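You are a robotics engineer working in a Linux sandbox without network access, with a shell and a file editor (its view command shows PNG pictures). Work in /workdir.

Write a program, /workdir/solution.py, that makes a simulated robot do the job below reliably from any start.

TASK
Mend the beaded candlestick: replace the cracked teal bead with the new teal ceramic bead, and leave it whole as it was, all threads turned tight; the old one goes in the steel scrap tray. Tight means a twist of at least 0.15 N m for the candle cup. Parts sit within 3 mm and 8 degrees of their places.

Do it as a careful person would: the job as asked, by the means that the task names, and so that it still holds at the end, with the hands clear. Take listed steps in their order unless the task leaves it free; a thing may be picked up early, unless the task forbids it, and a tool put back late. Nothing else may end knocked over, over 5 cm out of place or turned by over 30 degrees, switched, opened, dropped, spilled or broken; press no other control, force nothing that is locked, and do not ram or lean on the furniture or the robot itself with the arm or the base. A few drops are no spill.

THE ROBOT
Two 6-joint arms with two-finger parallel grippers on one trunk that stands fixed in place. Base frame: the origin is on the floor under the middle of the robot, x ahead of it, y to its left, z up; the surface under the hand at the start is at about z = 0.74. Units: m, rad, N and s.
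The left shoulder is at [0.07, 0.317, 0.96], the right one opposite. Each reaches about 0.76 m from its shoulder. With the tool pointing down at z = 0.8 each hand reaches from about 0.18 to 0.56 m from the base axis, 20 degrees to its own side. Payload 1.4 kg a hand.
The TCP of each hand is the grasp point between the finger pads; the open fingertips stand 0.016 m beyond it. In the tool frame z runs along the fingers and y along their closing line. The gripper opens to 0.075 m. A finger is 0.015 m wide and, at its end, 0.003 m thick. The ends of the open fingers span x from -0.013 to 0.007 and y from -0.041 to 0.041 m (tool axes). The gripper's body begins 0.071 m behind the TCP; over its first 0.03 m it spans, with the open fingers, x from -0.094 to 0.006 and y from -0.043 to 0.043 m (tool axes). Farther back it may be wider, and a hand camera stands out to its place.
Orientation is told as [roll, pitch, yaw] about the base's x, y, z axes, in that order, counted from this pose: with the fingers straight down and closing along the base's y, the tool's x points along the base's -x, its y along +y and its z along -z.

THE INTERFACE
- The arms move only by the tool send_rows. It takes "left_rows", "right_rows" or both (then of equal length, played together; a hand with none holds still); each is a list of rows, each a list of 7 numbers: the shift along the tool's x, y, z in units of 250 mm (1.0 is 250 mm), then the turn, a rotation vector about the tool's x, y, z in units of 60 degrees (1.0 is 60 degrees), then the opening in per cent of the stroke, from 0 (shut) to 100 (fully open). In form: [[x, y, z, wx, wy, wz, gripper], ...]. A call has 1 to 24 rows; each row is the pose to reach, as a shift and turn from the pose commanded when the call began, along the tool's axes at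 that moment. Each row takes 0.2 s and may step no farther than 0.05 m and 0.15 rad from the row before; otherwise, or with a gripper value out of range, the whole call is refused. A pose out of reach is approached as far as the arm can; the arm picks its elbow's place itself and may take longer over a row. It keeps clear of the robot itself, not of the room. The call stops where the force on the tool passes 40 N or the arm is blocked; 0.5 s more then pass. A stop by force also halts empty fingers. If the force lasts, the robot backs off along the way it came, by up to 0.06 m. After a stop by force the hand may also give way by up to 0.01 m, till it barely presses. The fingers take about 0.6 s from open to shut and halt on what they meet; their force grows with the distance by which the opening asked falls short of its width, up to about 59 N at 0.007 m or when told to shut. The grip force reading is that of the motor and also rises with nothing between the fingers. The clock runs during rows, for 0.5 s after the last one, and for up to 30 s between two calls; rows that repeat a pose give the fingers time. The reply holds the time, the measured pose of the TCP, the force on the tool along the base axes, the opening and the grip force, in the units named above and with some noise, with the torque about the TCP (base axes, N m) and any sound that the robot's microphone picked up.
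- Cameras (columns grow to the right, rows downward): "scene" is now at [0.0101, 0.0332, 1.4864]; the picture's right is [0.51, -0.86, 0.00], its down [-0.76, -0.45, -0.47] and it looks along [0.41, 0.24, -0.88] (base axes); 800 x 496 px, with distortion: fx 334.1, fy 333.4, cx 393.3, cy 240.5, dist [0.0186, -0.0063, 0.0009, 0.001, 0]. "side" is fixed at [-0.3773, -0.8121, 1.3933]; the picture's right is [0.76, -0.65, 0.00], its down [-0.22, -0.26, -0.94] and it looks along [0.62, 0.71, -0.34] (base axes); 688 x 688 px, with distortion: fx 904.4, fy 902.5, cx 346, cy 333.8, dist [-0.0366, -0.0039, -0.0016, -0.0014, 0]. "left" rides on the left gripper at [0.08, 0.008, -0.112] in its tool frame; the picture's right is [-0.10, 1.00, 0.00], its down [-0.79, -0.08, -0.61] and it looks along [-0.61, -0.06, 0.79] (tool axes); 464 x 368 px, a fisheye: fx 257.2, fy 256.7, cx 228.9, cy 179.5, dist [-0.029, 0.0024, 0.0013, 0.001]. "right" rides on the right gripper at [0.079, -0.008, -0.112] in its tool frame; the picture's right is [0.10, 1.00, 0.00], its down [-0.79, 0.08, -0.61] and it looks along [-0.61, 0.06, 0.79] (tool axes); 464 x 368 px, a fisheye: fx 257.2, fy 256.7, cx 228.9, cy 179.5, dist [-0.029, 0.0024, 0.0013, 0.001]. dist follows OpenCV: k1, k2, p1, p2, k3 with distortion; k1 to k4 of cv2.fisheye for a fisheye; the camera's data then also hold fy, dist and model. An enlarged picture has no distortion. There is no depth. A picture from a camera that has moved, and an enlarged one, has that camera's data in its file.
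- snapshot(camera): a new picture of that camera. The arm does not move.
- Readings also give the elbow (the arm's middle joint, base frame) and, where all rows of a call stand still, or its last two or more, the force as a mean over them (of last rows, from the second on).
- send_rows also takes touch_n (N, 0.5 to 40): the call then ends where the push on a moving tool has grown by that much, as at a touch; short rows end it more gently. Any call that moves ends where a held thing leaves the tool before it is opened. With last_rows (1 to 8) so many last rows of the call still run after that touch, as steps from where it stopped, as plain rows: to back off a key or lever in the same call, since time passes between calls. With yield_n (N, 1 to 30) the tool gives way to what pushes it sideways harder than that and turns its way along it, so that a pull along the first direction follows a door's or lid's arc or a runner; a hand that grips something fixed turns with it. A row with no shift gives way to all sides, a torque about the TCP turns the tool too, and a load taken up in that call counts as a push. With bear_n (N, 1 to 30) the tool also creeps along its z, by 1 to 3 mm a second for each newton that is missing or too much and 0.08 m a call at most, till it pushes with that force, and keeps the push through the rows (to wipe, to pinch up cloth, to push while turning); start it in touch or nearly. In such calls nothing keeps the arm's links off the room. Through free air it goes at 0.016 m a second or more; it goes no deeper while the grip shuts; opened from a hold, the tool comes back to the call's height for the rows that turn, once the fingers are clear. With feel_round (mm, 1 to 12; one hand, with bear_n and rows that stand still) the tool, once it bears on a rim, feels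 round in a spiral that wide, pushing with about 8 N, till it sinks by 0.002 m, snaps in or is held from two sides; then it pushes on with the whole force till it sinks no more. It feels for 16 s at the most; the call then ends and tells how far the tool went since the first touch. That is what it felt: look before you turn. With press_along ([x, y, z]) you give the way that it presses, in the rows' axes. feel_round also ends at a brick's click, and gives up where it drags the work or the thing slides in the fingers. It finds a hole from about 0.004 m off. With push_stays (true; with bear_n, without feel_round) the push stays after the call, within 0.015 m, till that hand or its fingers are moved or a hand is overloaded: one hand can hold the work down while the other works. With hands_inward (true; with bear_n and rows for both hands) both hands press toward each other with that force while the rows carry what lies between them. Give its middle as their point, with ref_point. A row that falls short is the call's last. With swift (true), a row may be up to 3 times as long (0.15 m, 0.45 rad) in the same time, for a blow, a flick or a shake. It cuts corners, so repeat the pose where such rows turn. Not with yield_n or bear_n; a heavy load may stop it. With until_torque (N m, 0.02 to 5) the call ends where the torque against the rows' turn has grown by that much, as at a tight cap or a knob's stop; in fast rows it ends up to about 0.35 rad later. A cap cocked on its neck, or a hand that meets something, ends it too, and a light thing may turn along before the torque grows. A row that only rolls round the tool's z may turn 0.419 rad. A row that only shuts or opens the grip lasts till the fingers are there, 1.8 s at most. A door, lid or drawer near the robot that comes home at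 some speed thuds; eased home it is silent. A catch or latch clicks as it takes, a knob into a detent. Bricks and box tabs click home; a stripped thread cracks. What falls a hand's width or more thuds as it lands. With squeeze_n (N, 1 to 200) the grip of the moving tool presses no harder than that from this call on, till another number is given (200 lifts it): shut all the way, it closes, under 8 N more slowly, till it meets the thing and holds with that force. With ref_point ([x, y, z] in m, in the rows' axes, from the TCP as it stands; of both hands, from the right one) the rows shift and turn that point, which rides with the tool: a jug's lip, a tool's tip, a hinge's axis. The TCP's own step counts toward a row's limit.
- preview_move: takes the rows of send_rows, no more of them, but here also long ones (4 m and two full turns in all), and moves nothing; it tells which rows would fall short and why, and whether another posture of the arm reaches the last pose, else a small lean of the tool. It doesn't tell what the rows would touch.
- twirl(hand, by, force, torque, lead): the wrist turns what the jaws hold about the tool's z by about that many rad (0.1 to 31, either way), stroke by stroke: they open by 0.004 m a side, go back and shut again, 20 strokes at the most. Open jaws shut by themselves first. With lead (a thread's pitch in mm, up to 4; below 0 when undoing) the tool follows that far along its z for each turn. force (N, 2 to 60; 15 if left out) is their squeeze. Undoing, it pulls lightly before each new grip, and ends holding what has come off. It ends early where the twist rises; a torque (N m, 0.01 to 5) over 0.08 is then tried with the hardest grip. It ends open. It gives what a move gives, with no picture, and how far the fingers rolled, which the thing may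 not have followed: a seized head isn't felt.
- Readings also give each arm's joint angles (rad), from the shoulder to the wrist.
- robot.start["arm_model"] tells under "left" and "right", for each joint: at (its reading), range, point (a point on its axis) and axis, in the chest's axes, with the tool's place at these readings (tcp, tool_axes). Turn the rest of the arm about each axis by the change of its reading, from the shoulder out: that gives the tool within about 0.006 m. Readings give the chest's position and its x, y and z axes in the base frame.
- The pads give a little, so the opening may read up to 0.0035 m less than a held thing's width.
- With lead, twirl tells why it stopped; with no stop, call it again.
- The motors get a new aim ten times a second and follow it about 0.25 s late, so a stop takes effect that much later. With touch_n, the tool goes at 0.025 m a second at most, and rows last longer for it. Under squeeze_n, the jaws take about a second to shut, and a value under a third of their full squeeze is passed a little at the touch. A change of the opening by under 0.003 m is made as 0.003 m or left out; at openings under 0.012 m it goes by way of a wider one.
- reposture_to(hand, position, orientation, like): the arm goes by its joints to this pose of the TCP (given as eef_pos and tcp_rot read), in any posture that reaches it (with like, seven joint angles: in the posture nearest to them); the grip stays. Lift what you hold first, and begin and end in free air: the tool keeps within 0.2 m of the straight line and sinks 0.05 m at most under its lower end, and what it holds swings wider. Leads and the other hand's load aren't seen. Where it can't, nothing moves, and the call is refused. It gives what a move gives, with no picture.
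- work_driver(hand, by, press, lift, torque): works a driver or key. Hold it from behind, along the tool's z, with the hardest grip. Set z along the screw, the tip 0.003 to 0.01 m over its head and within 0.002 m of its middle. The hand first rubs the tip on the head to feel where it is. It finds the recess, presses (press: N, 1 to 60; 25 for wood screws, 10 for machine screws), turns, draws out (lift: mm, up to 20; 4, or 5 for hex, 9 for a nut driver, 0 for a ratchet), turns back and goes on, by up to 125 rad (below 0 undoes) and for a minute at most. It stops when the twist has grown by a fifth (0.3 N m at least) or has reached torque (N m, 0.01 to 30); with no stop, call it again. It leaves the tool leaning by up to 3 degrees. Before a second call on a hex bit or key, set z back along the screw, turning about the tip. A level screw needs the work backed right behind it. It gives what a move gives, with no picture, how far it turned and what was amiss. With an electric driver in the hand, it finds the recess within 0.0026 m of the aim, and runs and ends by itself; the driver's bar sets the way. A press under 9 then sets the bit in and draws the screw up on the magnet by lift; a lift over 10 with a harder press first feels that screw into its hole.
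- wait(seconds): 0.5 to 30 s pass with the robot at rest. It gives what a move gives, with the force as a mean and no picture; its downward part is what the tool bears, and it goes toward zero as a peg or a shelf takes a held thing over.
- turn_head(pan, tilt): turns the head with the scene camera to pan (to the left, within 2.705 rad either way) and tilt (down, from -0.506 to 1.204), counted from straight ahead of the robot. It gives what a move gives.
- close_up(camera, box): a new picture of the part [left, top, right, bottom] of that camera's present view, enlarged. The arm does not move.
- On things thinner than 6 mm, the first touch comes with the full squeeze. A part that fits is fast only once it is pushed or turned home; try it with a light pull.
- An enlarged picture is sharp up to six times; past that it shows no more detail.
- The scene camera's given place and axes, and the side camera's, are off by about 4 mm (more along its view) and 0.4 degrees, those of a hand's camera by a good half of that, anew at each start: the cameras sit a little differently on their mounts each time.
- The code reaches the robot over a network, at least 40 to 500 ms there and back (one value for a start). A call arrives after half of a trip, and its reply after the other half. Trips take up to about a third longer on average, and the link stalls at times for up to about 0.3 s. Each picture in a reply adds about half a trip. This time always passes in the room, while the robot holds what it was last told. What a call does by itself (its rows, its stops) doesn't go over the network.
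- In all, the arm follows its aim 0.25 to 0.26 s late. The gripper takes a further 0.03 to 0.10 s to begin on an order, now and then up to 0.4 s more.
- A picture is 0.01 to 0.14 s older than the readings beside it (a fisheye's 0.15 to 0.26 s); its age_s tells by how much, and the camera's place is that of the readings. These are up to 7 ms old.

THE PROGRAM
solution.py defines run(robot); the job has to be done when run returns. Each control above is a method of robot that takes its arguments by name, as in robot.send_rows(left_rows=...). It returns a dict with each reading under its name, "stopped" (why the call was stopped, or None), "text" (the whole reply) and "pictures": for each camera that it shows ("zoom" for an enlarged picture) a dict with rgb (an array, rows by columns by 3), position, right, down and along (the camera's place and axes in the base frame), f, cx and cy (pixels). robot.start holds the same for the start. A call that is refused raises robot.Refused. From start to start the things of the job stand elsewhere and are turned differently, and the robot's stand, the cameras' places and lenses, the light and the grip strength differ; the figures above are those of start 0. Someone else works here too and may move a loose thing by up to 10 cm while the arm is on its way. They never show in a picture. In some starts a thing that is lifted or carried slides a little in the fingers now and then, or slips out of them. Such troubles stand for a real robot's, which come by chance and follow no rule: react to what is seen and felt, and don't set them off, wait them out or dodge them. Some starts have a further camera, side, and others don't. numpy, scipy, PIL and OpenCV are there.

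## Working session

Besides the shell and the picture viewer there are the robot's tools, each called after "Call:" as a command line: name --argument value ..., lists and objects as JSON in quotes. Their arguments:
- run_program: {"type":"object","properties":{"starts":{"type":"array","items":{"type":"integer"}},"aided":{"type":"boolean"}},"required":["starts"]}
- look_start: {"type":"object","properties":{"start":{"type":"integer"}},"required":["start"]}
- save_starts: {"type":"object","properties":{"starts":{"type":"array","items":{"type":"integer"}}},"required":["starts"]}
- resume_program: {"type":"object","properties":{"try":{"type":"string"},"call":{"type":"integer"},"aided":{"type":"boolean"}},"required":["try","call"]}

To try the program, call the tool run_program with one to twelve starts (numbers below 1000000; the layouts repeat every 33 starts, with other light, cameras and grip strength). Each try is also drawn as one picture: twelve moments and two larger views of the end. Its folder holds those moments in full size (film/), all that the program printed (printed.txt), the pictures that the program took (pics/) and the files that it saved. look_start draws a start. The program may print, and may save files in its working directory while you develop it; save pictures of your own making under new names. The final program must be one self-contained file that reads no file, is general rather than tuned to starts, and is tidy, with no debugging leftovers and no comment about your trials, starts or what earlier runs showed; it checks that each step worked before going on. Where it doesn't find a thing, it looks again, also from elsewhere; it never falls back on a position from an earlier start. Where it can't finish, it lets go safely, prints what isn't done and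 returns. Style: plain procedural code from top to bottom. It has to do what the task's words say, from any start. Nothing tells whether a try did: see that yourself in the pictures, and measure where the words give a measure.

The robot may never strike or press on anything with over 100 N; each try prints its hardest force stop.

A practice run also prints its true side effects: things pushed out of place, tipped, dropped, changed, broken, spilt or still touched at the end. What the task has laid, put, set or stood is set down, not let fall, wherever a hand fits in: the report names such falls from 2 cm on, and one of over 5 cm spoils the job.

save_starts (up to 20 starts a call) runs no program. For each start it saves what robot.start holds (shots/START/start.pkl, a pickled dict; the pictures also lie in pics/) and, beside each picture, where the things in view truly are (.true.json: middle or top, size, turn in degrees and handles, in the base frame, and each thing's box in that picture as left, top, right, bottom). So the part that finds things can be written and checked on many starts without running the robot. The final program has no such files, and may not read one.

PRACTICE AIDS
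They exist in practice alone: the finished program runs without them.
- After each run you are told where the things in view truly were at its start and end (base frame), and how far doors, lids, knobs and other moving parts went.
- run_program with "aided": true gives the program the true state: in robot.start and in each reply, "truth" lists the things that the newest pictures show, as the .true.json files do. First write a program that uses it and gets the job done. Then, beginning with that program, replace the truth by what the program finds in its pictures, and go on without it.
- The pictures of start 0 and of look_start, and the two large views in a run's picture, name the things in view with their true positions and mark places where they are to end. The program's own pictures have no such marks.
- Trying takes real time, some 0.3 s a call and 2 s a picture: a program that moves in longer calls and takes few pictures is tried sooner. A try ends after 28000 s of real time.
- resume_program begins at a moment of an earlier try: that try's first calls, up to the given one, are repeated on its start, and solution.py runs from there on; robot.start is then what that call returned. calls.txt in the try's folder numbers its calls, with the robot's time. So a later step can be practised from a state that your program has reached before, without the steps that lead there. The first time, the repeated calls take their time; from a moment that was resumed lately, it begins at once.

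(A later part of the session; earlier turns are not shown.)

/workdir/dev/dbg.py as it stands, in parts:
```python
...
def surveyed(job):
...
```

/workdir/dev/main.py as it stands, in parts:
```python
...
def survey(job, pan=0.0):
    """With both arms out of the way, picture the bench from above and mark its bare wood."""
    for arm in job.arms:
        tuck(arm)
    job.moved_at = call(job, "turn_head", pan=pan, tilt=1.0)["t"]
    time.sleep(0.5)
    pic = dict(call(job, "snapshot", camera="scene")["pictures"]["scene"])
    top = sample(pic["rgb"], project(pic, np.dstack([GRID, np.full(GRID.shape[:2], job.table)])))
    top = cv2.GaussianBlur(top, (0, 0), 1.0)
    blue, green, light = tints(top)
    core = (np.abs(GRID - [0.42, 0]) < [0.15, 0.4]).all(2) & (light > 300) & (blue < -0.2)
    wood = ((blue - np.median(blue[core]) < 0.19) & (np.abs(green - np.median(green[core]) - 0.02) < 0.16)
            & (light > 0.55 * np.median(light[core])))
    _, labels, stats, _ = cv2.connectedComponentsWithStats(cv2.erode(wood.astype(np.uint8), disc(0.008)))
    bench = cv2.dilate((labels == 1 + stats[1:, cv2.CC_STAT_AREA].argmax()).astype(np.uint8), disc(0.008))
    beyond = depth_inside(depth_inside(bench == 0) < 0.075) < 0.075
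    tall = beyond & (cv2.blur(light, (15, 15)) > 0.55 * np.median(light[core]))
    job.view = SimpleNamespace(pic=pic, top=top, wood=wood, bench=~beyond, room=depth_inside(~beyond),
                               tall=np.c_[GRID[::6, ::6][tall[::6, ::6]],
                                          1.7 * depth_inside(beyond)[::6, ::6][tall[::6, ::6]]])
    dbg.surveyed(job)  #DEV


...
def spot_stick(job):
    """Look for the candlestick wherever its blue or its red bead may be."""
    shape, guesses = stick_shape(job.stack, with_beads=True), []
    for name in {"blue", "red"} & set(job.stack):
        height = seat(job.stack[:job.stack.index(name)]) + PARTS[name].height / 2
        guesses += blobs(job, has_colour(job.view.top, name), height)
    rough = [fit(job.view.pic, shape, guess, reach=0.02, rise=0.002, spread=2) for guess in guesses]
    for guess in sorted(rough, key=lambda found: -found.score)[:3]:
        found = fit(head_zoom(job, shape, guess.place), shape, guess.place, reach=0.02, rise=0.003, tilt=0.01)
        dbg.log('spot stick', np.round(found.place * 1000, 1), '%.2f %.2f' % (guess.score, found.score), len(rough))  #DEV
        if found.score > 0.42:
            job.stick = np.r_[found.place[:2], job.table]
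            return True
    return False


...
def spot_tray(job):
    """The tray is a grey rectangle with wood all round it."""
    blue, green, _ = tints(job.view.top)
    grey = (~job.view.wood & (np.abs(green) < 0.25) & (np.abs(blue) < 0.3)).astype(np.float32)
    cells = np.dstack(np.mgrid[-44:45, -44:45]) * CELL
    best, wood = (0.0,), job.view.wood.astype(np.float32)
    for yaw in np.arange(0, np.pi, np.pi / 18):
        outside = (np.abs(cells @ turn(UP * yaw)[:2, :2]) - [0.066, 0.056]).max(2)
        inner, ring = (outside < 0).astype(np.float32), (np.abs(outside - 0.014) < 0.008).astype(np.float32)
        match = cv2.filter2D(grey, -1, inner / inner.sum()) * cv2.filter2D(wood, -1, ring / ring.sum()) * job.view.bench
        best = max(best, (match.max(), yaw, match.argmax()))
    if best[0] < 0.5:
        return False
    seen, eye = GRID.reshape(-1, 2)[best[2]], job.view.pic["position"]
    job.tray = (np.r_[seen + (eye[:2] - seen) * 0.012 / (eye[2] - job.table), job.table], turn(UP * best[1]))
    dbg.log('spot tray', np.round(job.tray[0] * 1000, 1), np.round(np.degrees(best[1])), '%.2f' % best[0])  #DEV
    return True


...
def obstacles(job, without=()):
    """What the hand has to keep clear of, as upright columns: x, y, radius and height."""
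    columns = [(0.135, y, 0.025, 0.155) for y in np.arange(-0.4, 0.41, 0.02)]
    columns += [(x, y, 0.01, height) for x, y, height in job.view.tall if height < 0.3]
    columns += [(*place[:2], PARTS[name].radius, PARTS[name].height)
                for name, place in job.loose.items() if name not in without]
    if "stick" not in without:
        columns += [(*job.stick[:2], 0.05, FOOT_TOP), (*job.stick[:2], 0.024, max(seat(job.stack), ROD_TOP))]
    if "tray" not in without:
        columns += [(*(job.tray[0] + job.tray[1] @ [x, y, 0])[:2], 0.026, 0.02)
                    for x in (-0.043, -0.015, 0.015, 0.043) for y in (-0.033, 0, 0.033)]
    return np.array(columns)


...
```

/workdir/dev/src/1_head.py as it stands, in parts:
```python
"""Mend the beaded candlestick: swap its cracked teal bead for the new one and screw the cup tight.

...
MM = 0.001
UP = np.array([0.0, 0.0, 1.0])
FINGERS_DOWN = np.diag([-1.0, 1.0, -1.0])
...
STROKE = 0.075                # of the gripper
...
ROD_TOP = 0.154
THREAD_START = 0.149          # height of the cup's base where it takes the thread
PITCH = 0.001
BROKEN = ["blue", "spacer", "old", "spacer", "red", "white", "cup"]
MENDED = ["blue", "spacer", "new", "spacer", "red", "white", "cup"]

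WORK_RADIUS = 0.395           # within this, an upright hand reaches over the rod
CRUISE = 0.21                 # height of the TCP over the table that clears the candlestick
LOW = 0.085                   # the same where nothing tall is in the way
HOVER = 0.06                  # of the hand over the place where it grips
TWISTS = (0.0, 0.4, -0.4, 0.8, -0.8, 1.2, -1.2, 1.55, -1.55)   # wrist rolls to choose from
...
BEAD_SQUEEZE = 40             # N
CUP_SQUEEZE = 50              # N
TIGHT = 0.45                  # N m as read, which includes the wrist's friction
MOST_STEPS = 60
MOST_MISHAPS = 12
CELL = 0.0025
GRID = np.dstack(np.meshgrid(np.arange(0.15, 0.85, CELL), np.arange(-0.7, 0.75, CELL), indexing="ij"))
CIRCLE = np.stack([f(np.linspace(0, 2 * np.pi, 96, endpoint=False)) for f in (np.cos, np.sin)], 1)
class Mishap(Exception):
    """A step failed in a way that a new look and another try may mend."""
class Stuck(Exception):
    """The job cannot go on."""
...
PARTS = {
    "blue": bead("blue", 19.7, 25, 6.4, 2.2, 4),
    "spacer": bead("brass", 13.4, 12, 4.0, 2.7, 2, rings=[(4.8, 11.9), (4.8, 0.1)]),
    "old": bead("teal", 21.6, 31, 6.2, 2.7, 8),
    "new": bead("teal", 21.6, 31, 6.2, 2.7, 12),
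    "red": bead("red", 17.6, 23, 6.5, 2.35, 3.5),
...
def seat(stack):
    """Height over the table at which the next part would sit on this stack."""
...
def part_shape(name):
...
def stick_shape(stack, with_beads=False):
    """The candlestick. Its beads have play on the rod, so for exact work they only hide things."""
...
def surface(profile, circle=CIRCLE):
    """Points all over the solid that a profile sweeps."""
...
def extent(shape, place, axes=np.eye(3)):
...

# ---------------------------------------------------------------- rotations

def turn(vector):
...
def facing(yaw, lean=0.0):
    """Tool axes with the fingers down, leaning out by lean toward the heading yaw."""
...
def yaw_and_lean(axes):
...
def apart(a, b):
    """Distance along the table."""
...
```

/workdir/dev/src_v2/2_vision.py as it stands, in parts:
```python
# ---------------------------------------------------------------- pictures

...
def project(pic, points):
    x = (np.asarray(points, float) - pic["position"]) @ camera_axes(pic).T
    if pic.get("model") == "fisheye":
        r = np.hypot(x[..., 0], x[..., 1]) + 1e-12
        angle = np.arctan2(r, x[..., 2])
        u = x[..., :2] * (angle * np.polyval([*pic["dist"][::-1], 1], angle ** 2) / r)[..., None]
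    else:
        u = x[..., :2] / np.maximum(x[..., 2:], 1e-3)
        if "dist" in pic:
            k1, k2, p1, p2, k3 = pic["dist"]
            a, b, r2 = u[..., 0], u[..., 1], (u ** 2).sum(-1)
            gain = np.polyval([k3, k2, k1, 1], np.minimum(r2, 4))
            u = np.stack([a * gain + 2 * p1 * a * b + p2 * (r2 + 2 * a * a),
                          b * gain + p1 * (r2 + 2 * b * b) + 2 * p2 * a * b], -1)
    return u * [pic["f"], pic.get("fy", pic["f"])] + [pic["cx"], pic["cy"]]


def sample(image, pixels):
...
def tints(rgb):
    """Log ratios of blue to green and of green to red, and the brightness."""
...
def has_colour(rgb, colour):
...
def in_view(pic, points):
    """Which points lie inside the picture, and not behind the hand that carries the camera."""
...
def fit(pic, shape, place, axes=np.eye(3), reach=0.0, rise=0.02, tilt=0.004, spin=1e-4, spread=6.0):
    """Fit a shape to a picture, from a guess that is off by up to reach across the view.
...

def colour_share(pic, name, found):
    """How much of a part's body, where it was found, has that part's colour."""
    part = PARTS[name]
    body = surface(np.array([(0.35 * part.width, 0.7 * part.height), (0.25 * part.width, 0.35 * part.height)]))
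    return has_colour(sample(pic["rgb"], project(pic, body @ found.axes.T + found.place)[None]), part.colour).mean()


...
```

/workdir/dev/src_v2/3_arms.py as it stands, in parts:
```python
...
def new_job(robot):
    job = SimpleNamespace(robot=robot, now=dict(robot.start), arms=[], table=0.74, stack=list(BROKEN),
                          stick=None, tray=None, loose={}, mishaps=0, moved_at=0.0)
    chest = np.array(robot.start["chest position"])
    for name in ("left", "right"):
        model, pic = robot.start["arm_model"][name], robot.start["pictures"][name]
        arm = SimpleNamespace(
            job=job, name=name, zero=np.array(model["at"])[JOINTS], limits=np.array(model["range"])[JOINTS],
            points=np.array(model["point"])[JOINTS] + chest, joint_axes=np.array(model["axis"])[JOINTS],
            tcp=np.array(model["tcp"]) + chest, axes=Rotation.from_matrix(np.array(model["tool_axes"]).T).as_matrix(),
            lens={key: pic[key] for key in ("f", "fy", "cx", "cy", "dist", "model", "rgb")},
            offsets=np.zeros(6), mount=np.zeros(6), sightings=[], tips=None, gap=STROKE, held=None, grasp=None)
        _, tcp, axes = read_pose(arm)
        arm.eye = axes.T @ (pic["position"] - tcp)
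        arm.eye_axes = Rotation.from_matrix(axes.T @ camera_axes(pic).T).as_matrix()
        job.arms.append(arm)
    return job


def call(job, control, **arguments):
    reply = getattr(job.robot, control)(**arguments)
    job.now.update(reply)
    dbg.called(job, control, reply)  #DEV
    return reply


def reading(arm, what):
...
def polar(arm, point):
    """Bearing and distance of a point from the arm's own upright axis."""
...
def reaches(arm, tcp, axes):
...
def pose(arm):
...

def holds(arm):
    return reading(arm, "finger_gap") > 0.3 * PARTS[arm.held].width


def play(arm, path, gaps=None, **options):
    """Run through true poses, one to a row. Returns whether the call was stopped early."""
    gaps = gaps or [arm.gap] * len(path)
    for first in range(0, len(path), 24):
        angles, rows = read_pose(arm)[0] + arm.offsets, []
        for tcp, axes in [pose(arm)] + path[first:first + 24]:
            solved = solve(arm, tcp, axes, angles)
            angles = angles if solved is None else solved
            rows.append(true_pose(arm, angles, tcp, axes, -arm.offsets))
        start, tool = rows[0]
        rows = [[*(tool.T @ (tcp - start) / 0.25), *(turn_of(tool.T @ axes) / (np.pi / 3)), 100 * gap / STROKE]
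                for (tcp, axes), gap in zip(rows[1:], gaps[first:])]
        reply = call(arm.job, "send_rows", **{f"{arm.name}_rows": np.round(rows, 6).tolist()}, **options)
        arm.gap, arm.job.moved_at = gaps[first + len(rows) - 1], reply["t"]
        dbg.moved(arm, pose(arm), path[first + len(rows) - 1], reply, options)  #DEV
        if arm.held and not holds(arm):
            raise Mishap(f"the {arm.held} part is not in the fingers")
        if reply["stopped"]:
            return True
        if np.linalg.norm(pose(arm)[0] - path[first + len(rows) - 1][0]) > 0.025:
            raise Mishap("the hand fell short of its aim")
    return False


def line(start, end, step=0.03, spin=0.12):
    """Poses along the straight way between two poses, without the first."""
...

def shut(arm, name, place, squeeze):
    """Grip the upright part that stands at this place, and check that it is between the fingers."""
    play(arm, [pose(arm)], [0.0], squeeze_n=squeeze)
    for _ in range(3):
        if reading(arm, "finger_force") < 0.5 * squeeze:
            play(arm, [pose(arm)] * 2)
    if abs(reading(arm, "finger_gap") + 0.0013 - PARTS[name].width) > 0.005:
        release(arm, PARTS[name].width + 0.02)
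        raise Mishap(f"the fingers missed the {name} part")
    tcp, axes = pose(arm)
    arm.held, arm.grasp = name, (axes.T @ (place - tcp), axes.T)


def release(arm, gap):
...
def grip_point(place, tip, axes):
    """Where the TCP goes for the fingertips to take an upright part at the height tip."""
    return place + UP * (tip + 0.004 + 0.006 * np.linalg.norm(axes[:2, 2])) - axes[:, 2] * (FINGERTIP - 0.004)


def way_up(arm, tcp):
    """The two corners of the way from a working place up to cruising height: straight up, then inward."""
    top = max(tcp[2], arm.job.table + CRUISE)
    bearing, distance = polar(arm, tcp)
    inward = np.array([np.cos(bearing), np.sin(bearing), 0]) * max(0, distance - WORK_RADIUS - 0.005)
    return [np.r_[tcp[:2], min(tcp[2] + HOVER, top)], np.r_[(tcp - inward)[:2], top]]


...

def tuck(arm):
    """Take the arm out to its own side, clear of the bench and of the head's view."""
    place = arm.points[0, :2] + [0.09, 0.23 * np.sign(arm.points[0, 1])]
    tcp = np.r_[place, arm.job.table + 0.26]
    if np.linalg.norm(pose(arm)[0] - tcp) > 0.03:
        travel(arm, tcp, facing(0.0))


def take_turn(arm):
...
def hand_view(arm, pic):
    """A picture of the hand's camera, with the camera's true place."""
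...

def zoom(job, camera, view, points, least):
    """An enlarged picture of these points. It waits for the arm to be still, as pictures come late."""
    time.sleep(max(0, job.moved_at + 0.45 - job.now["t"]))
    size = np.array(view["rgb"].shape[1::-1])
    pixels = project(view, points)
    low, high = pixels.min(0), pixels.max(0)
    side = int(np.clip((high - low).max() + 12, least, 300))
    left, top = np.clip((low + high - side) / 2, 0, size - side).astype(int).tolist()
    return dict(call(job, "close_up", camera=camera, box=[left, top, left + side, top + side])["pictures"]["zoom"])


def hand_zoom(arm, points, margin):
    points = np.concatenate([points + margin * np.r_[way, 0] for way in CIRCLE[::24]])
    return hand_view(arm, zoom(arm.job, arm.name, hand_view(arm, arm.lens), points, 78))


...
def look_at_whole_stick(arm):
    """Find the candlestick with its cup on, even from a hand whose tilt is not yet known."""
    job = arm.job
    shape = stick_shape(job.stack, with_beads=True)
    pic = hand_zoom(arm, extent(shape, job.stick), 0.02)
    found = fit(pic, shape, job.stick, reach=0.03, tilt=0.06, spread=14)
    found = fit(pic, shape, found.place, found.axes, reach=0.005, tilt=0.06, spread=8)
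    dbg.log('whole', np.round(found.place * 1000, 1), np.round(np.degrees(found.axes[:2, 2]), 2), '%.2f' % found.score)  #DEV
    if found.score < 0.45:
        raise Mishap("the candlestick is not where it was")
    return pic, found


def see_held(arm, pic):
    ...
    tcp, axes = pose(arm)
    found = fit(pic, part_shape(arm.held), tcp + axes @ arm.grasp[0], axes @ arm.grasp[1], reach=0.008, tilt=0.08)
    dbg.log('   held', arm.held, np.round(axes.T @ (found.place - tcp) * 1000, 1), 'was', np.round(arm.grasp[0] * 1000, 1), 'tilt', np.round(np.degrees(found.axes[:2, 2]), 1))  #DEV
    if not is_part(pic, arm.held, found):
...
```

```bash
cd /workdir/dev; python3 - <<'E'
s=open('src/1_head.py').read()
s=s.replace('''# ---------------------------------------------------------------- rotations
''','''def tilt_of(name, axis):
    """How far a part with this axis is from standing. A bead stands on either end."""
    return np.arccos(np.clip(axis[2] if name == "cup" else abs(axis[2]), -1, 1))


def resting_axes(name):
    """The ways in which a part may rest on the table: standing, lying, and for the cup also askew or upturned."""
    tilts, headings = ((0.68, 1.85), 12) if name == "cup" else ((np.pi / 2,), 6)
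    ends = [np.eye(3), FINGERS_DOWN] if name == "cup" else [np.eye(3)]
    return ends + [turn(UP * k * np.pi / 6) @ turn([0, tilt, 0]) for tilt in tilts for k in range(headings)]


def base_place(name, spot, axes):
    """Where the base of a part is that rests with these axes, its waist over a spot of the table."""
    offset = -axes[:, 2] * PARTS[name].waist
    return spot + offset - UP * extent(part_shape(name), offset, axes)[:, 2].min()


def spot_of(name, found):
    """The spot of the table under the waist of a part that rests where it was found."""
    return found.place - base_place(name, np.zeros(3), found.axes)


def width_across(name, part_axes, tool):
    """How wide a part is between the fingers: at its usual grip if it stands, else over all."""
    if tilt_of(name, part_axes[:, 2]) < STANDING:
        return PARTS[name].width
    return np.ptp(extent(part_shape(name), np.zeros(3), part_axes) @ tool[:, 1])


# ---------------------------------------------------------------- rotations
''').replace('''MOST_STEPS = 60''','''STANDING = 0.35               # a part tilted by less than this stands on its end
MOST_STEPS = 60''')
open('src/1_head.py','w').write(s)

s=open('src/2_vision.py').read()
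a=s.index('def colour_share')
s=s[:a]+'''def colours_at(pic, found, profile):
    """The picture's colours on circles round a part's axis."""
    return sample(pic["rgb"], project(pic, surface(np.array(profile)) @ found.axes.T + found.place)[None])


def is_part(pic, name, found):
    """Whether the outline fits, and the body within it has the part's colour."""
    part = PARTS[name]
    body = colours_at(pic, found, [(0.35 * part.width, 0.7 * part.height), (0.25 * part.width, 0.35 * part.height)])
    dbg.log('   is', name, 'score %.2f colour %.2f' % (found.score, has_colour(body, part.colour).mean()))  #DEV
    return found.score > 0.4 and has_colour(body, part.colour).mean() > 0.45


def hole_contrast(pic, name, found):
    """How dark a bead is where its hole should be. Its outline alone may leave two axes open."""
    if name == "cup":
        return 0.0
    middle = PARTS[name].height / 2
    side = np.sign((pic["position"] - found.place) @ found.axes[:, 2] - middle)
    hole, face = (np.median(tints(colours_at(pic, found, [(radius, middle + side * (middle - depth))]))[2])
                  for radius, depth in ((1.5 * MM, 1.2 * MM), (7 * MM, 0.2 * MM)))
    return np.clip(1 - hole / face, 0, 0.5)


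def fit_resting(pic, name, spot, reach, rise, spread=6.0):
    """Fit a loose part in each way that it may rest near a spot. Returns the best fit, or None."""
    def merit(found):
        return found.score + 0.4 * hole_contrast(pic, name, found) + 0.03 * (tilt_of(name, found.axes[:, 2]) < STANDING)

    fits = [fit(pic, part_shape(name), base_place(name, spot, axes), axes, reach, rise,
                tilt=0.03 if abs(axes[2, 2]) > 0.99 else 0.2, spread=spread) for axes in resting_axes(name)]
    dbg.rested(name, fits, [hole_contrast(pic, name, f) for f in fits], [merit(f) for f in fits])  #DEV
    best = max(fits, key=merit)
    return best if is_part(pic, name, best) else None


'''
open('src/2_vision.py','w').write(s)

def sub(path, pairs):
    s=open(path).read()
    for a,b in pairs:
        assert s.count(a)==1,(path,a,s.count(a))
        s=s.replace(a,b)
    open(path,'w').write(s)
s=open('src/3_arms.py').read()
a=s.index('def way_up'); b=s.index('def tuck')
s=s[:a]+'''def way_up(arm, tcp, axes, level=CRUISE):
    """The two corners of the way from a working pose up to a level: straight up, then inward."""
    top = max(tcp[2], arm.job.table + level)
    (bearing, distance), (yaw, lean) = polar(arm, tcp), yaw_and_lean(axes)
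    inward = np.array([np.cos(bearing), np.sin(bearing)]) * max(0, distance - WORK_RADIUS - 0.01)
    return [(np.r_[tcp[:2], min(tcp[2] + HOVER, top)], axes), (np.r_[tcp[:2] - inward, top], facing(yaw, max(lean, 0)))]


def route(arm, start, goal, level):
    """The corners of the way up to a level, round the arm's own axis, and down to the goal."""
    (rise, leave), (sink, arrive) = way_up(arm, *start, level), way_up(arm, *goal, level)
    ends = np.array([[*polar(arm, tcp), tcp[2], *yaw_and_lean(axes)] for tcp, axes in (leave, arrive)])
    count = int(np.ceil(np.abs((ends[1] - ends[0]) / [0.085, 0.035, 0.035, 0.11, 0.08]).max())) + 1
    swing = [(np.r_[arm.points[0, :2] + distance * np.array([np.cos(bearing), np.sin(bearing)]), z], facing(yaw, lean))
             for bearing, distance, z, yaw, lean in np.linspace(*ends, count)]
    return [rise if reaches(arm, *rise) else start, *swing, sink if reaches(arm, *sink) else goal, goal]


def travel(arm, tcp, axes, gap=None):
    """Go to a pose over everything on the bench. A held part goes gently, and low if that way is clear."""
    job, start = arm.job, pose(arm)
    job.aim, corners = (tcp, axes), route(arm, start, (tcp, axes), CRUISE)
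    if arm.held and max(start[0][2], tcp[2]) < job.table + LOW + 0.03:
        low, columns = route(arm, start, (tcp, axes), LOW), obstacles(job)
        if all(clearance(job, columns, *corner, arm.width) > 0.02 for corner in low):
            corners = low
    path, last = [], start
    for corner in corners:
        if np.linalg.norm(corner[0] - last[0]) > 0.002 or np.abs(corner[1] - last[1]).max() > 0.01:
            path, last = path + line(last, corner, 0.022 if arm.held else 0.045, 0.14), corner
    path.append((tcp, axes))
    top = max(place[2] for place, _ in path)
    rising = min(k for k, (place, _) in enumerate(path) if place[2] > top - 0.002)
    gaps = [arm.gap if gap is None or k < min(rising, 8) else gap for k in range(len(path))]
    if play(arm, path, gaps):
        raise Mishap("the hand was stopped on its way")


'''+s[b:]
open('src/3_arms.py','w').write(s)
sub('src/3_arms.py',[
('''                          stick=None, tray=None, loose={}, mishaps=0, moved_at=0.0)''',
 '''                          stick=None, tray=None, bench=None, home=None, worker=None, cup_height=seat(BROKEN[:-1]),
                          loose={"new": None}, lying={}, lost=None, aim=None, shunned=[], moved_at=0.0,
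                          unsure=True, learnt=False, tight=False, done=False)'''),
('''offsets=np.zeros(6), mount=np.zeros(6), sightings=[], tips=None, gap=STROKE, held=None, grasp=None)''',
 '''offsets=np.zeros(6), mount=np.zeros(6), sightings=[], tips=None,
            gap=STROKE, held=None, grasp=None, width=None)'''),
('''    reply = getattr(job.robot, control)(**arguments)
''','''    try:
        reply = getattr(job.robot, control)(**arguments)
    except job.robot.Refused as refusal:
        raise Mishap(f"{control} was refused: {refusal}") from refusal
'''),
('''def holds(arm):
    return reading(arm, "finger_gap") > 0.3 * PARTS[arm.held].width
''','''def check_hold(arm, reply):
    """If the held part has left the fingers, open them and note where it was lost."""
    job, name = arm.job, arm.held
    if name and ("left the tool" in (reply["stopped"] or "") or reading(arm, "finger_gap") < 0.6 * arm.width):
        if name != "cup" or "cup" not in job.stack:
            job.lost, job.loose[name] = name, np.r_[pose(arm)[0][:2], job.table]
        release(arm, arm.width + 0.018)
        raise Mishap(f"the {name} part slipped out of the fingers")
'''),
('''        if arm.held and not holds(arm):
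            raise Mishap(f"the {arm.held} part is not in the fingers")
        if reply["stopped"]:''','''        check_hold(arm, reply)
        if "leant on" in reply["text"] and path[-1][0][2] < path[0][0][2] - 0.002:
            raise Mishap("the arm touched something on its way down")
        if reply["stopped"]:'''),
('''def shut(arm, name, place, squeeze):
    """Grip the upright part that stands at this place, and check that it is between the fingers."""
''','''def shut(arm, name, place, part_axes=np.eye(3)):
    """Grip the part whose base is at this place, and check that it is between the fingers."""
    squeeze, width = CUP_SQUEEZE if name == "cup" else BEAD_SQUEEZE, width_across(name, part_axes, pose(arm)[1])
'''),
('''    if abs(reading(arm, "finger_gap") + 0.0013 - PARTS[name].width) > 0.005:
        release(arm, PARTS[name].width + 0.02)''','''    if abs(reading(arm, "finger_gap") + 0.0018 - width) > 0.005:
        release(arm, 2 * PARTS[name].radius + 0.018)'''),
('''    arm.held, arm.grasp = name, (axes.T @ (place - tcp), axes.T)''','''    arm.held, arm.width, arm.grasp = name, width, (axes.T @ (place - tcp), axes.T @ part_axes)'''),
('''    """Where the TCP goes for the fingertips to take an upright part at the height tip."""''','''    """Where the TCP goes for the fingertips to take a part at the height tip over a place."""'''),
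('''    found = fit(pic, shape, job.stick, reach=0.03, tilt=0.06, spread=14)
    found = fit(pic, shape, found.place, found.axes, reach=0.005, tilt=0.06, spread=8)
    dbg.log('whole', np.round(found.place * 1000, 1), np.round(np.degrees(found.axes[:2, 2]), 2), '%.2f' % found.score)  #DEV
    if found.score < 0.45:
        raise Mishap("the candlestick is not where it was")
    return pic, found
''','''    for slant in [(0, 0), *(0.055 * CIRCLE[::12]), *(0.1 * CIRCLE[6::12])]:
        found = fit(pic, shape, job.stick, turn([*slant, 0]), reach=0.03, tilt=0.06, spread=14)
        found = fit(pic, shape, found.place, found.axes, reach=0.005, tilt=0.06, spread=8)
        dbg.log('whole', np.round(found.place * 1000, 1), np.round(np.degrees(found.axes[:2, 2]), 2), '%.2f' % found.score)  #DEV
        if found.score > 0.48:
            return pic, found
    raise Mishap("the candlestick is not where it was")
'''),
('axes @ arm.grasp[1], reach=0.008, tilt=0.08)','axes @ arm.grasp[1], reach=0.012, tilt=0.08)'),
])
E
cat > src/4_bench.py <<'E'
# ---------------------------------------------------------------- the bench from above

def disc(radius):
    return cv2.getStructuringElement(cv2.MORPH_ELLIPSE, (2 * int(radius / CELL) + 1,) * 2)


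def depth_inside(mask):
    return cv2.distanceTransform(mask.astype(np.uint8), cv2.DIST_L2, 5) * CELL


def share_under(mask, kernel):
    return cv2.filter2D(mask.astype(np.float32), -1, kernel.astype(np.float32) / kernel.sum())


def look_down(job, arm=None):
    """A new picture, from the head or an arm's hand, laid out on the table's plane with the bare wood marked."""
    camera = arm.name if arm else "scene"
    wait_till_still(job)
    pic = dict(call(job, "snapshot", camera=camera)["pictures"][camera])
    pic = hand_view(arm, pic) if arm else pic
    top = sample(pic["rgb"], project(pic, np.dstack([GRID, np.full(GRID.shape[:2], job.table)])))
    top = cv2.GaussianBlur(top, (0, 0), 1.0)
    blue, green, light = tints(top)
    core = (np.abs(GRID - [0.42, 0]) < [0.15, 0.4]).all(2) & (blue < -0.2) & (light > 150)
    if core.sum() < 1000:
        raise Mishap("the bench is not in view")
    core &= light > 0.6 * np.percentile(light[core], 90)
    light = light / np.median(light[core])
    wood = (blue - np.median(blue[core]) < 0.19) & (np.abs(green - np.median(green[core]) - 0.02) < 0.16) & (light > 0.55)
    grey = ~wood & (np.abs(green) < 0.25) & (np.abs(blue) < 0.3) & (light > 0.33)
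    return SimpleNamespace(arm=arm, pic=pic, top=top, light=light, wood=wood, grey=grey)


def map_bench(job, view):
    """Find the free bench top, and the large things at its back, which rise steeply from their near edges."""
    _, labels, stats, _ = cv2.connectedComponentsWithStats(cv2.erode(view.wood.astype(np.uint8), disc(0.008)))
    bare = cv2.dilate((labels == 1 + stats[1:, cv2.CC_STAT_AREA].argmax()).astype(np.uint8), disc(0.008))
    beyond = depth_inside(depth_inside(bare == 0) < 0.075) < 0.075
    large = beyond & (cv2.blur(view.light, (15, 15)) > 0.55)
    large = (bare == 0) & (depth_inside(~large) < 0.035) & (large | ~beyond)
    sight = GRID - view.pic["position"][:2]
    ahead = GRID + 0.02 * sight / np.linalg.norm(sight, axis=2, keepdims=True)
    near_edges = ~large & (sample(depth_inside(large), (ahead - GRID[0, 0])[..., ::-1] / CELL) > 0.009)
    heights = np.minimum(2.4 * depth_inside(~near_edges), 0.27)
    tall = (large & (depth_inside(large) < 0.14))[::5, ::5]
    job.bench = SimpleNamespace(room=depth_inside(~(beyond | large)), tall=np.c_[GRID[::5, ::5][tall], heights[::5, ::5][tall]])
    dbg.surveyed(job, view)  #DEV


def views(job):
    """Views of the bench, one after another: from the head with the arms out of the way, then from the hands."""
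    for pan in (0.0, 0.3, -0.3):
        for arm in job.arms:
            tuck(arm)
        job.moved_at = call(job, "turn_head", pan=pan, tilt=1.0)["t"]
        view = look_down(job)
        if pan == 0:
            map_bench(job, view)
        yield view
    for arm in job.arms:
        take_turn(arm)
        for bearing in np.array([-0.7, -0.25, 0.25]) * np.sign(arm.points[0, 1]):
            place = arm.points[0, :2] + 0.33 * np.array([np.cos(bearing), np.sin(bearing)])
            travel(arm, np.r_[place, job.table + 0.24], facing(bearing), STROKE)
            yield look_down(job, arm)


def room_at(job, places):
    """Distance from places to the bench's edge or to the large things that stand on it."""
    cells = (np.reshape(places, (1, -1, 3))[..., :2] - GRID[0, 0]) / CELL
    return sample(job.bench.room, cells[..., ::-1])[0]


def under(job, view, cell, height):
    """The place on the table under a thing that is seen in this cell and is so high."""
    seen, eye = GRID.reshape(-1, 2)[cell], view.pic["position"]
    return np.r_[seen + (eye[:2] - seen) * height / (eye[2] - job.table), job.table]


def peaks(job, view, mask, radius, height):
    """Places on the bench where a mask holds a round patch of this radius, the clearest first."""
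    match = share_under(mask, disc(radius)) - 0.5 * share_under(mask, disc(radius + 0.015))
    cells = np.flatnonzero((match == cv2.dilate(match, disc(0.025))) & (match > 0.1))
    places = []
    for cell in sorted(cells, key=lambda cell: -match.flat[cell]):
        place = under(job, view, cell, height)
        if room_at(job, place)[0] > 0 and all(apart(place, other) > 0.015 for other in places):
            places.append(place)
    return places


def view_zoom(job, view, shape, place):
    points = extent(shape, place)
    if view.arm:
        return hand_zoom(view.arm, points, 0.025)
    return zoom(job, "scene", view.pic, widened(points, 0.02), 100)


def spot_stick(job, view):
    """Look for the candlestick wherever its blue or its red bead may be."""
    shape, guesses = stick_shape(job.stack, with_beads=True), []
    for name in {"blue", "red"} & set(job.stack):
        height = seat(job.stack[:job.stack.index(name)]) + PARTS[name].height / 2
        guesses += peaks(job, view, has_colour(view.top, name), 0.014, height)[:4]
    rough = [fit(view.pic, shape, guess, reach=0.02, rise=0.002, spread=2) for guess in guesses]
    for guess in sorted(rough, key=lambda found: -found.score)[:3]:
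        found = fit(view_zoom(job, view, shape, guess.place), shape, guess.place, reach=0.02, rise=0.003, tilt=0.01)
        dbg.log('spot stick', np.round(found.place * 1000, 1), '%.2f %.2f' % (guess.score, found.score), len(rough))  #DEV
        if found.score > 0.42:
            job.stick = np.r_[found.place[:2], job.table]
            return True
    return False


def spot_tray(job, view):
    """The tray is a grey rectangle with wood all round it. What is neither hides it and does not count."""
    scale = 1 / (1 - TRAY[2] / (view.pic["position"][2] - job.table))
    cells, best = np.dstack(np.mgrid[-44:45, -44:45]) * CELL, (0.0,)
    for yaw in np.arange(0, np.pi, np.pi / 18):
        outside = (np.abs(cells @ turn(UP * yaw)[:2, :2]) - scale * TRAY[:2] / 2).max(2)
        match = job.bench.room > 0.03
        for kernel, right in ((outside < -0.002, view.grey), (np.abs(outside - 0.01) < 0.007, view.wood)):
            match = match * share_under(right, kernel) / np.maximum(share_under(view.grey | view.wood, kernel), 0.5)
        best = max(best, (match.max(), yaw, match.argmax()))
    dbg.log('spot tray', np.round(under(job, view, best[2], TRAY[2]) * 1000, 1), np.round(np.degrees(best[1])), '%.2f' % best[0])  #DEV
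    if best[0] > 0.6:
        job.tray = (under(job, view, best[2], TRAY[2]), turn(UP * best[1]))
    return best[0] > 0.6


def in_tray(job, name):
    middle, axes = job.tray
    return name in job.loose and (np.abs((job.loose[name] - middle) @ axes)[:2] < TRAY[:2] / 2 - 0.008).all()


def on_stick(job, view, place):
    """Whether what is seen at a place is really the candlestick's foot or one of the parts on its rod."""
    if job.stick is None:
        return False
    ray = view.pic["position"] - place - UP * 0.012
    trail = place + ray * np.linspace(0, seat(job.stack) - 0.012, 20)[:, None] / ray[2]
    return apart(place, job.stick) < 0.035 or apart(trail, job.stick).min() < 0.018


def note_part(job, name, found):
    job.loose[name] = np.r_[spot_of(name, found)[:2], job.table]
    job.lying.pop(name, None)
    if tilt_of(name, found.axes[:, 2]) > STANDING:
        job.lying[name] = found.axes


def likely_places(job, view, name):
    """Where a patch of the part's size has its colour or stands out from the wood."""
    part = PARTS[name]
    plain = np.where(job.bench.room[..., None] > 0, view.top, np.median(view.top[view.wood], 0)).astype(np.uint8)
    odd = np.linalg.norm(plain - cv2.medianBlur(plain, 31).astype(np.float32), axis=2) > 35
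    coloured = has_colour(view.top, part.colour)
    mask = {"brass": 0.6 * odd + 0.4 * coloured - ~(coloured | view.wood), "white": 1.0 * (coloured & ~view.wood)}
    return peaks(job, view, mask.get(part.colour, coloured), part.radius, part.height / 2)


def spot_part(job, view, name, guesses, known):
    """Look closely at each guess for a loose part, leaving out the parts whose places are known."""
    def free(place):
        return not on_stick(job, view, place) and all(apart(place, job.loose[other]) > 0.022 for other in known)

    for guess in [guess for guess in guesses if free(guess) and in_view(view.pic, guess[None])[0]][:6]:
        found = fit_resting(view_zoom(job, view, part_shape(name), guess), name, guess, 0.015, 0.003, spread=4)
        dbg.log('spot', name, np.round(guess * 1000), len(guesses), found and np.round(spot_of(name, found) * 1000, 1))  #DEV
        if found and free(spot_of(name, found)):
            note_part(job, name, found)
            return True
    return False


def find_things(job):
    """Find the candlestick, the tray and the loose parts, looking again from elsewhere for what is missing.

    The parts that are still at their places come first, so that the two teal beads are not mixed up.
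    """
    known, stick, tray = [], False, False
    for view in views(job):
        stick, tray = stick or spot_stick(job, view), tray or spot_tray(job, view)
        for name, place in list(job.loose.items()):
            if name not in known + [job.lost] and place is not None and spot_part(job, view, name, [place], known):
                known.append(name)
        for name in sorted(job.loose, key=lambda name: name == job.lost):
            if stick and name not in known and spot_part(job, view, name, likely_places(job, view, name), known):
                known.append(name)
        missing = ["candlestick"] * (not stick) + ["tray"] * (not tray)
        missing += [f"{name} part" for name in job.loose if name not in known]
        if not missing:
            job.lost = None
            return
    raise Stuck(f"the {missing[0]} is nowhere to be seen")


# ---------------------------------------------------------------- finding room

def obstacles(job, without=None):
    """What the hand has to keep clear of, as upright columns: x, y, radius and height."""
    columns = [(0.145, y, 0.025, 0.16) for y in np.arange(-0.4, 0.41, 0.02)]
    columns += [(x, y, 0.01, height) for x, y, height in job.bench.tall]
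    for name, place in job.loose.items():
        if name != without:
            part = PARTS[name]
            columns.append((*place[:2], part.radius, 2 * part.radius if name in job.lying else part.height))
    if without != "stick":
        columns += [(*job.stick[:2], radius, height) for radius, height in
                    ((0.051, 0.011), (0.04, 0.018), (0.024, max(seat(job.stack), ROD_TOP)))]
    middle, axes = job.tray
    rim = np.c_[CIRCLE[::3] / np.abs(CIRCLE[::3]).max(1, keepdims=True), np.zeros(32)] * TRAY / 2
    columns += [(x, y, 0.002, TRAY[2]) for x, y, _ in rim @ axes.T + middle]
    return np.array(columns)


def clearance(job, columns, tcp, axes, gap):
    """The least distance from the hand to the columns and the table. The hand is a set of balls: x, y, z, radius."""
    y = gap / 2 / MM
    half = np.array([(0, y + 2, 10, 6), (-8, y, -6, 13), (-22, y, -35, 22), (-65, y, -58, 20),
                     (-12, 28, -80, 24), (-72, 28, -80, 24)])
    balls = np.r_[half, half * [1, -1, 1, 1], [(-44, 0, -130, 42), (-44, 0, -190, 55), (35, 0, -130, 22),
                                               (88, 0, -122, 34)]] * MM
    middles = balls[:, :3] @ axes.T + tcp
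    heights = middles[:, 2] - job.table
    beside = np.maximum(apart(middles[:, None], columns) - columns[:, 2], 0)
    above = np.maximum(heights[:, None] - columns[:, 3], 0)
    return min((np.hypot(beside, above) - balls[:, 3:]).min(), (heights - balls[:, 3])[balls[:, 2] < -0.02].min())


def room_for(arm, columns, tcp, axes, gap):
    """The least clearance of the hand at a pose and on the way to it; -1 if the arm does not reach."""
    corners = [(tcp, axes)] + way_up(arm, tcp, axes)
    if not all(reaches(arm, *corner) for corner in corners):
        return -1.0
    way = corners[:1] + line(*corners[:2], 0.03, 1.0) + line(*corners[1:], 0.05, 0.3)
    return min(clearance(arm.job, columns, *step, gap) for step in way)


def times_failed(job, tcp, axes):
    """How often a mishap came near this pose."""
    return sum(apart(tcp, place) < 0.03 and np.abs(axes - tool).max() < 0.3 for place, tool in job.shunned)


def best_grip(arm, places, tip, gap, without=None, leans=(0.0,)):
    """The tool axes that take a standing part at each of these places with most room, or None."""
    columns, best = obstacles(arm.job, without), (-np.inf, None)
    for lean in leans:
        for twist in TWISTS:
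            axes = facing(polar(arm, places[0])[0] + twist, lean)
            points = [grip_point(place, tip, axes) for place in places]
            cost = 0.003 * abs(twist) + 0.04 * abs(lean) + 0.012 * times_failed(arm.job, points[0], axes)
            if 0.025 - cost > best[0]:
                room = min(0.025, *[room_for(arm, columns, tcp, axes, gap) for tcp in points])
                if room > 0.005 and room - cost > best[0]:
                    best = (room - cost, axes)
    return best[1]


def free_places(job, radius, cost, without=None):
    """Places on the bench with room for a round thing, the cheapest first, some way apart."""
    places = np.dstack([GRID, np.full(GRID.shape[:2], job.table)])[::6, ::6][job.bench.room[::6, ::6] > radius + 0.02]
    columns = obstacles(job, without)
    places = places[((apart(places[:, None], columns) - columns[:, 2]).min(1) > radius + 0.025)
                    & (apart(places, job.tray[0]) > 0.06)]
    costs = cost(places) + sum(0.1 * (apart(places, place) < 0.04) for place, _ in job.shunned)
    chosen = []
    for place in places[np.argsort(costs)][:np.isfinite(costs).sum()]:
        if len(chosen) < 40 and all(apart(place, other) > 0.02 for other in chosen):
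            chosen.append(place)
    return chosen


E
python3 - <<'E'
def sub(path, pairs):
    s=open(path).read()
    for a,b in pairs:
        assert s.count(a)==1,(path,a,s.count(a))
        s=s.replace(a,b)
    open(path,'w').write(s)
sub('/workdir/dev/src/1_head.py',[('PITCH = 0.001\n','PITCH = 0.001\nTRAY = np.array([0.13, 0.11, 0.02])\n')])
sub('/workdir/dev/src/3_arms.py',[
('''def zoom(job, camera, view, points, least):
    """An enlarged picture of these points. It waits for the arm to be still, as pictures come late."""
    time.sleep(max(0, job.moved_at + 0.45 - job.now["t"]))
''','''def wait_till_still(job):
    """Pictures come late, so they show a moving arm for a moment after it has stopped."""
    time.sleep(max(0, job.moved_at + 0.45 - job.now["t"]))


def widened(points, margin):
    return np.concatenate([points + margin * np.r_[way, 0] for way in CIRCLE[::24]])


def zoom(job, camera, view, points, least):
    """An enlarged picture of these points, at least so many pixels of the whole view wide."""
    wait_till_still(job)
'''),
('''    points = np.concatenate([points + margin * np.r_[way, 0] for way in CIRCLE[::24]])
    return hand_view(arm, zoom(arm.job, arm.name, hand_view(arm, arm.lens), points, 78))''',
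'''    return hand_view(arm, zoom(arm.job, arm.name, hand_view(arm, arm.lens), widened(points, margin), 78))'''),
])
E
```

```text
(no output)
```

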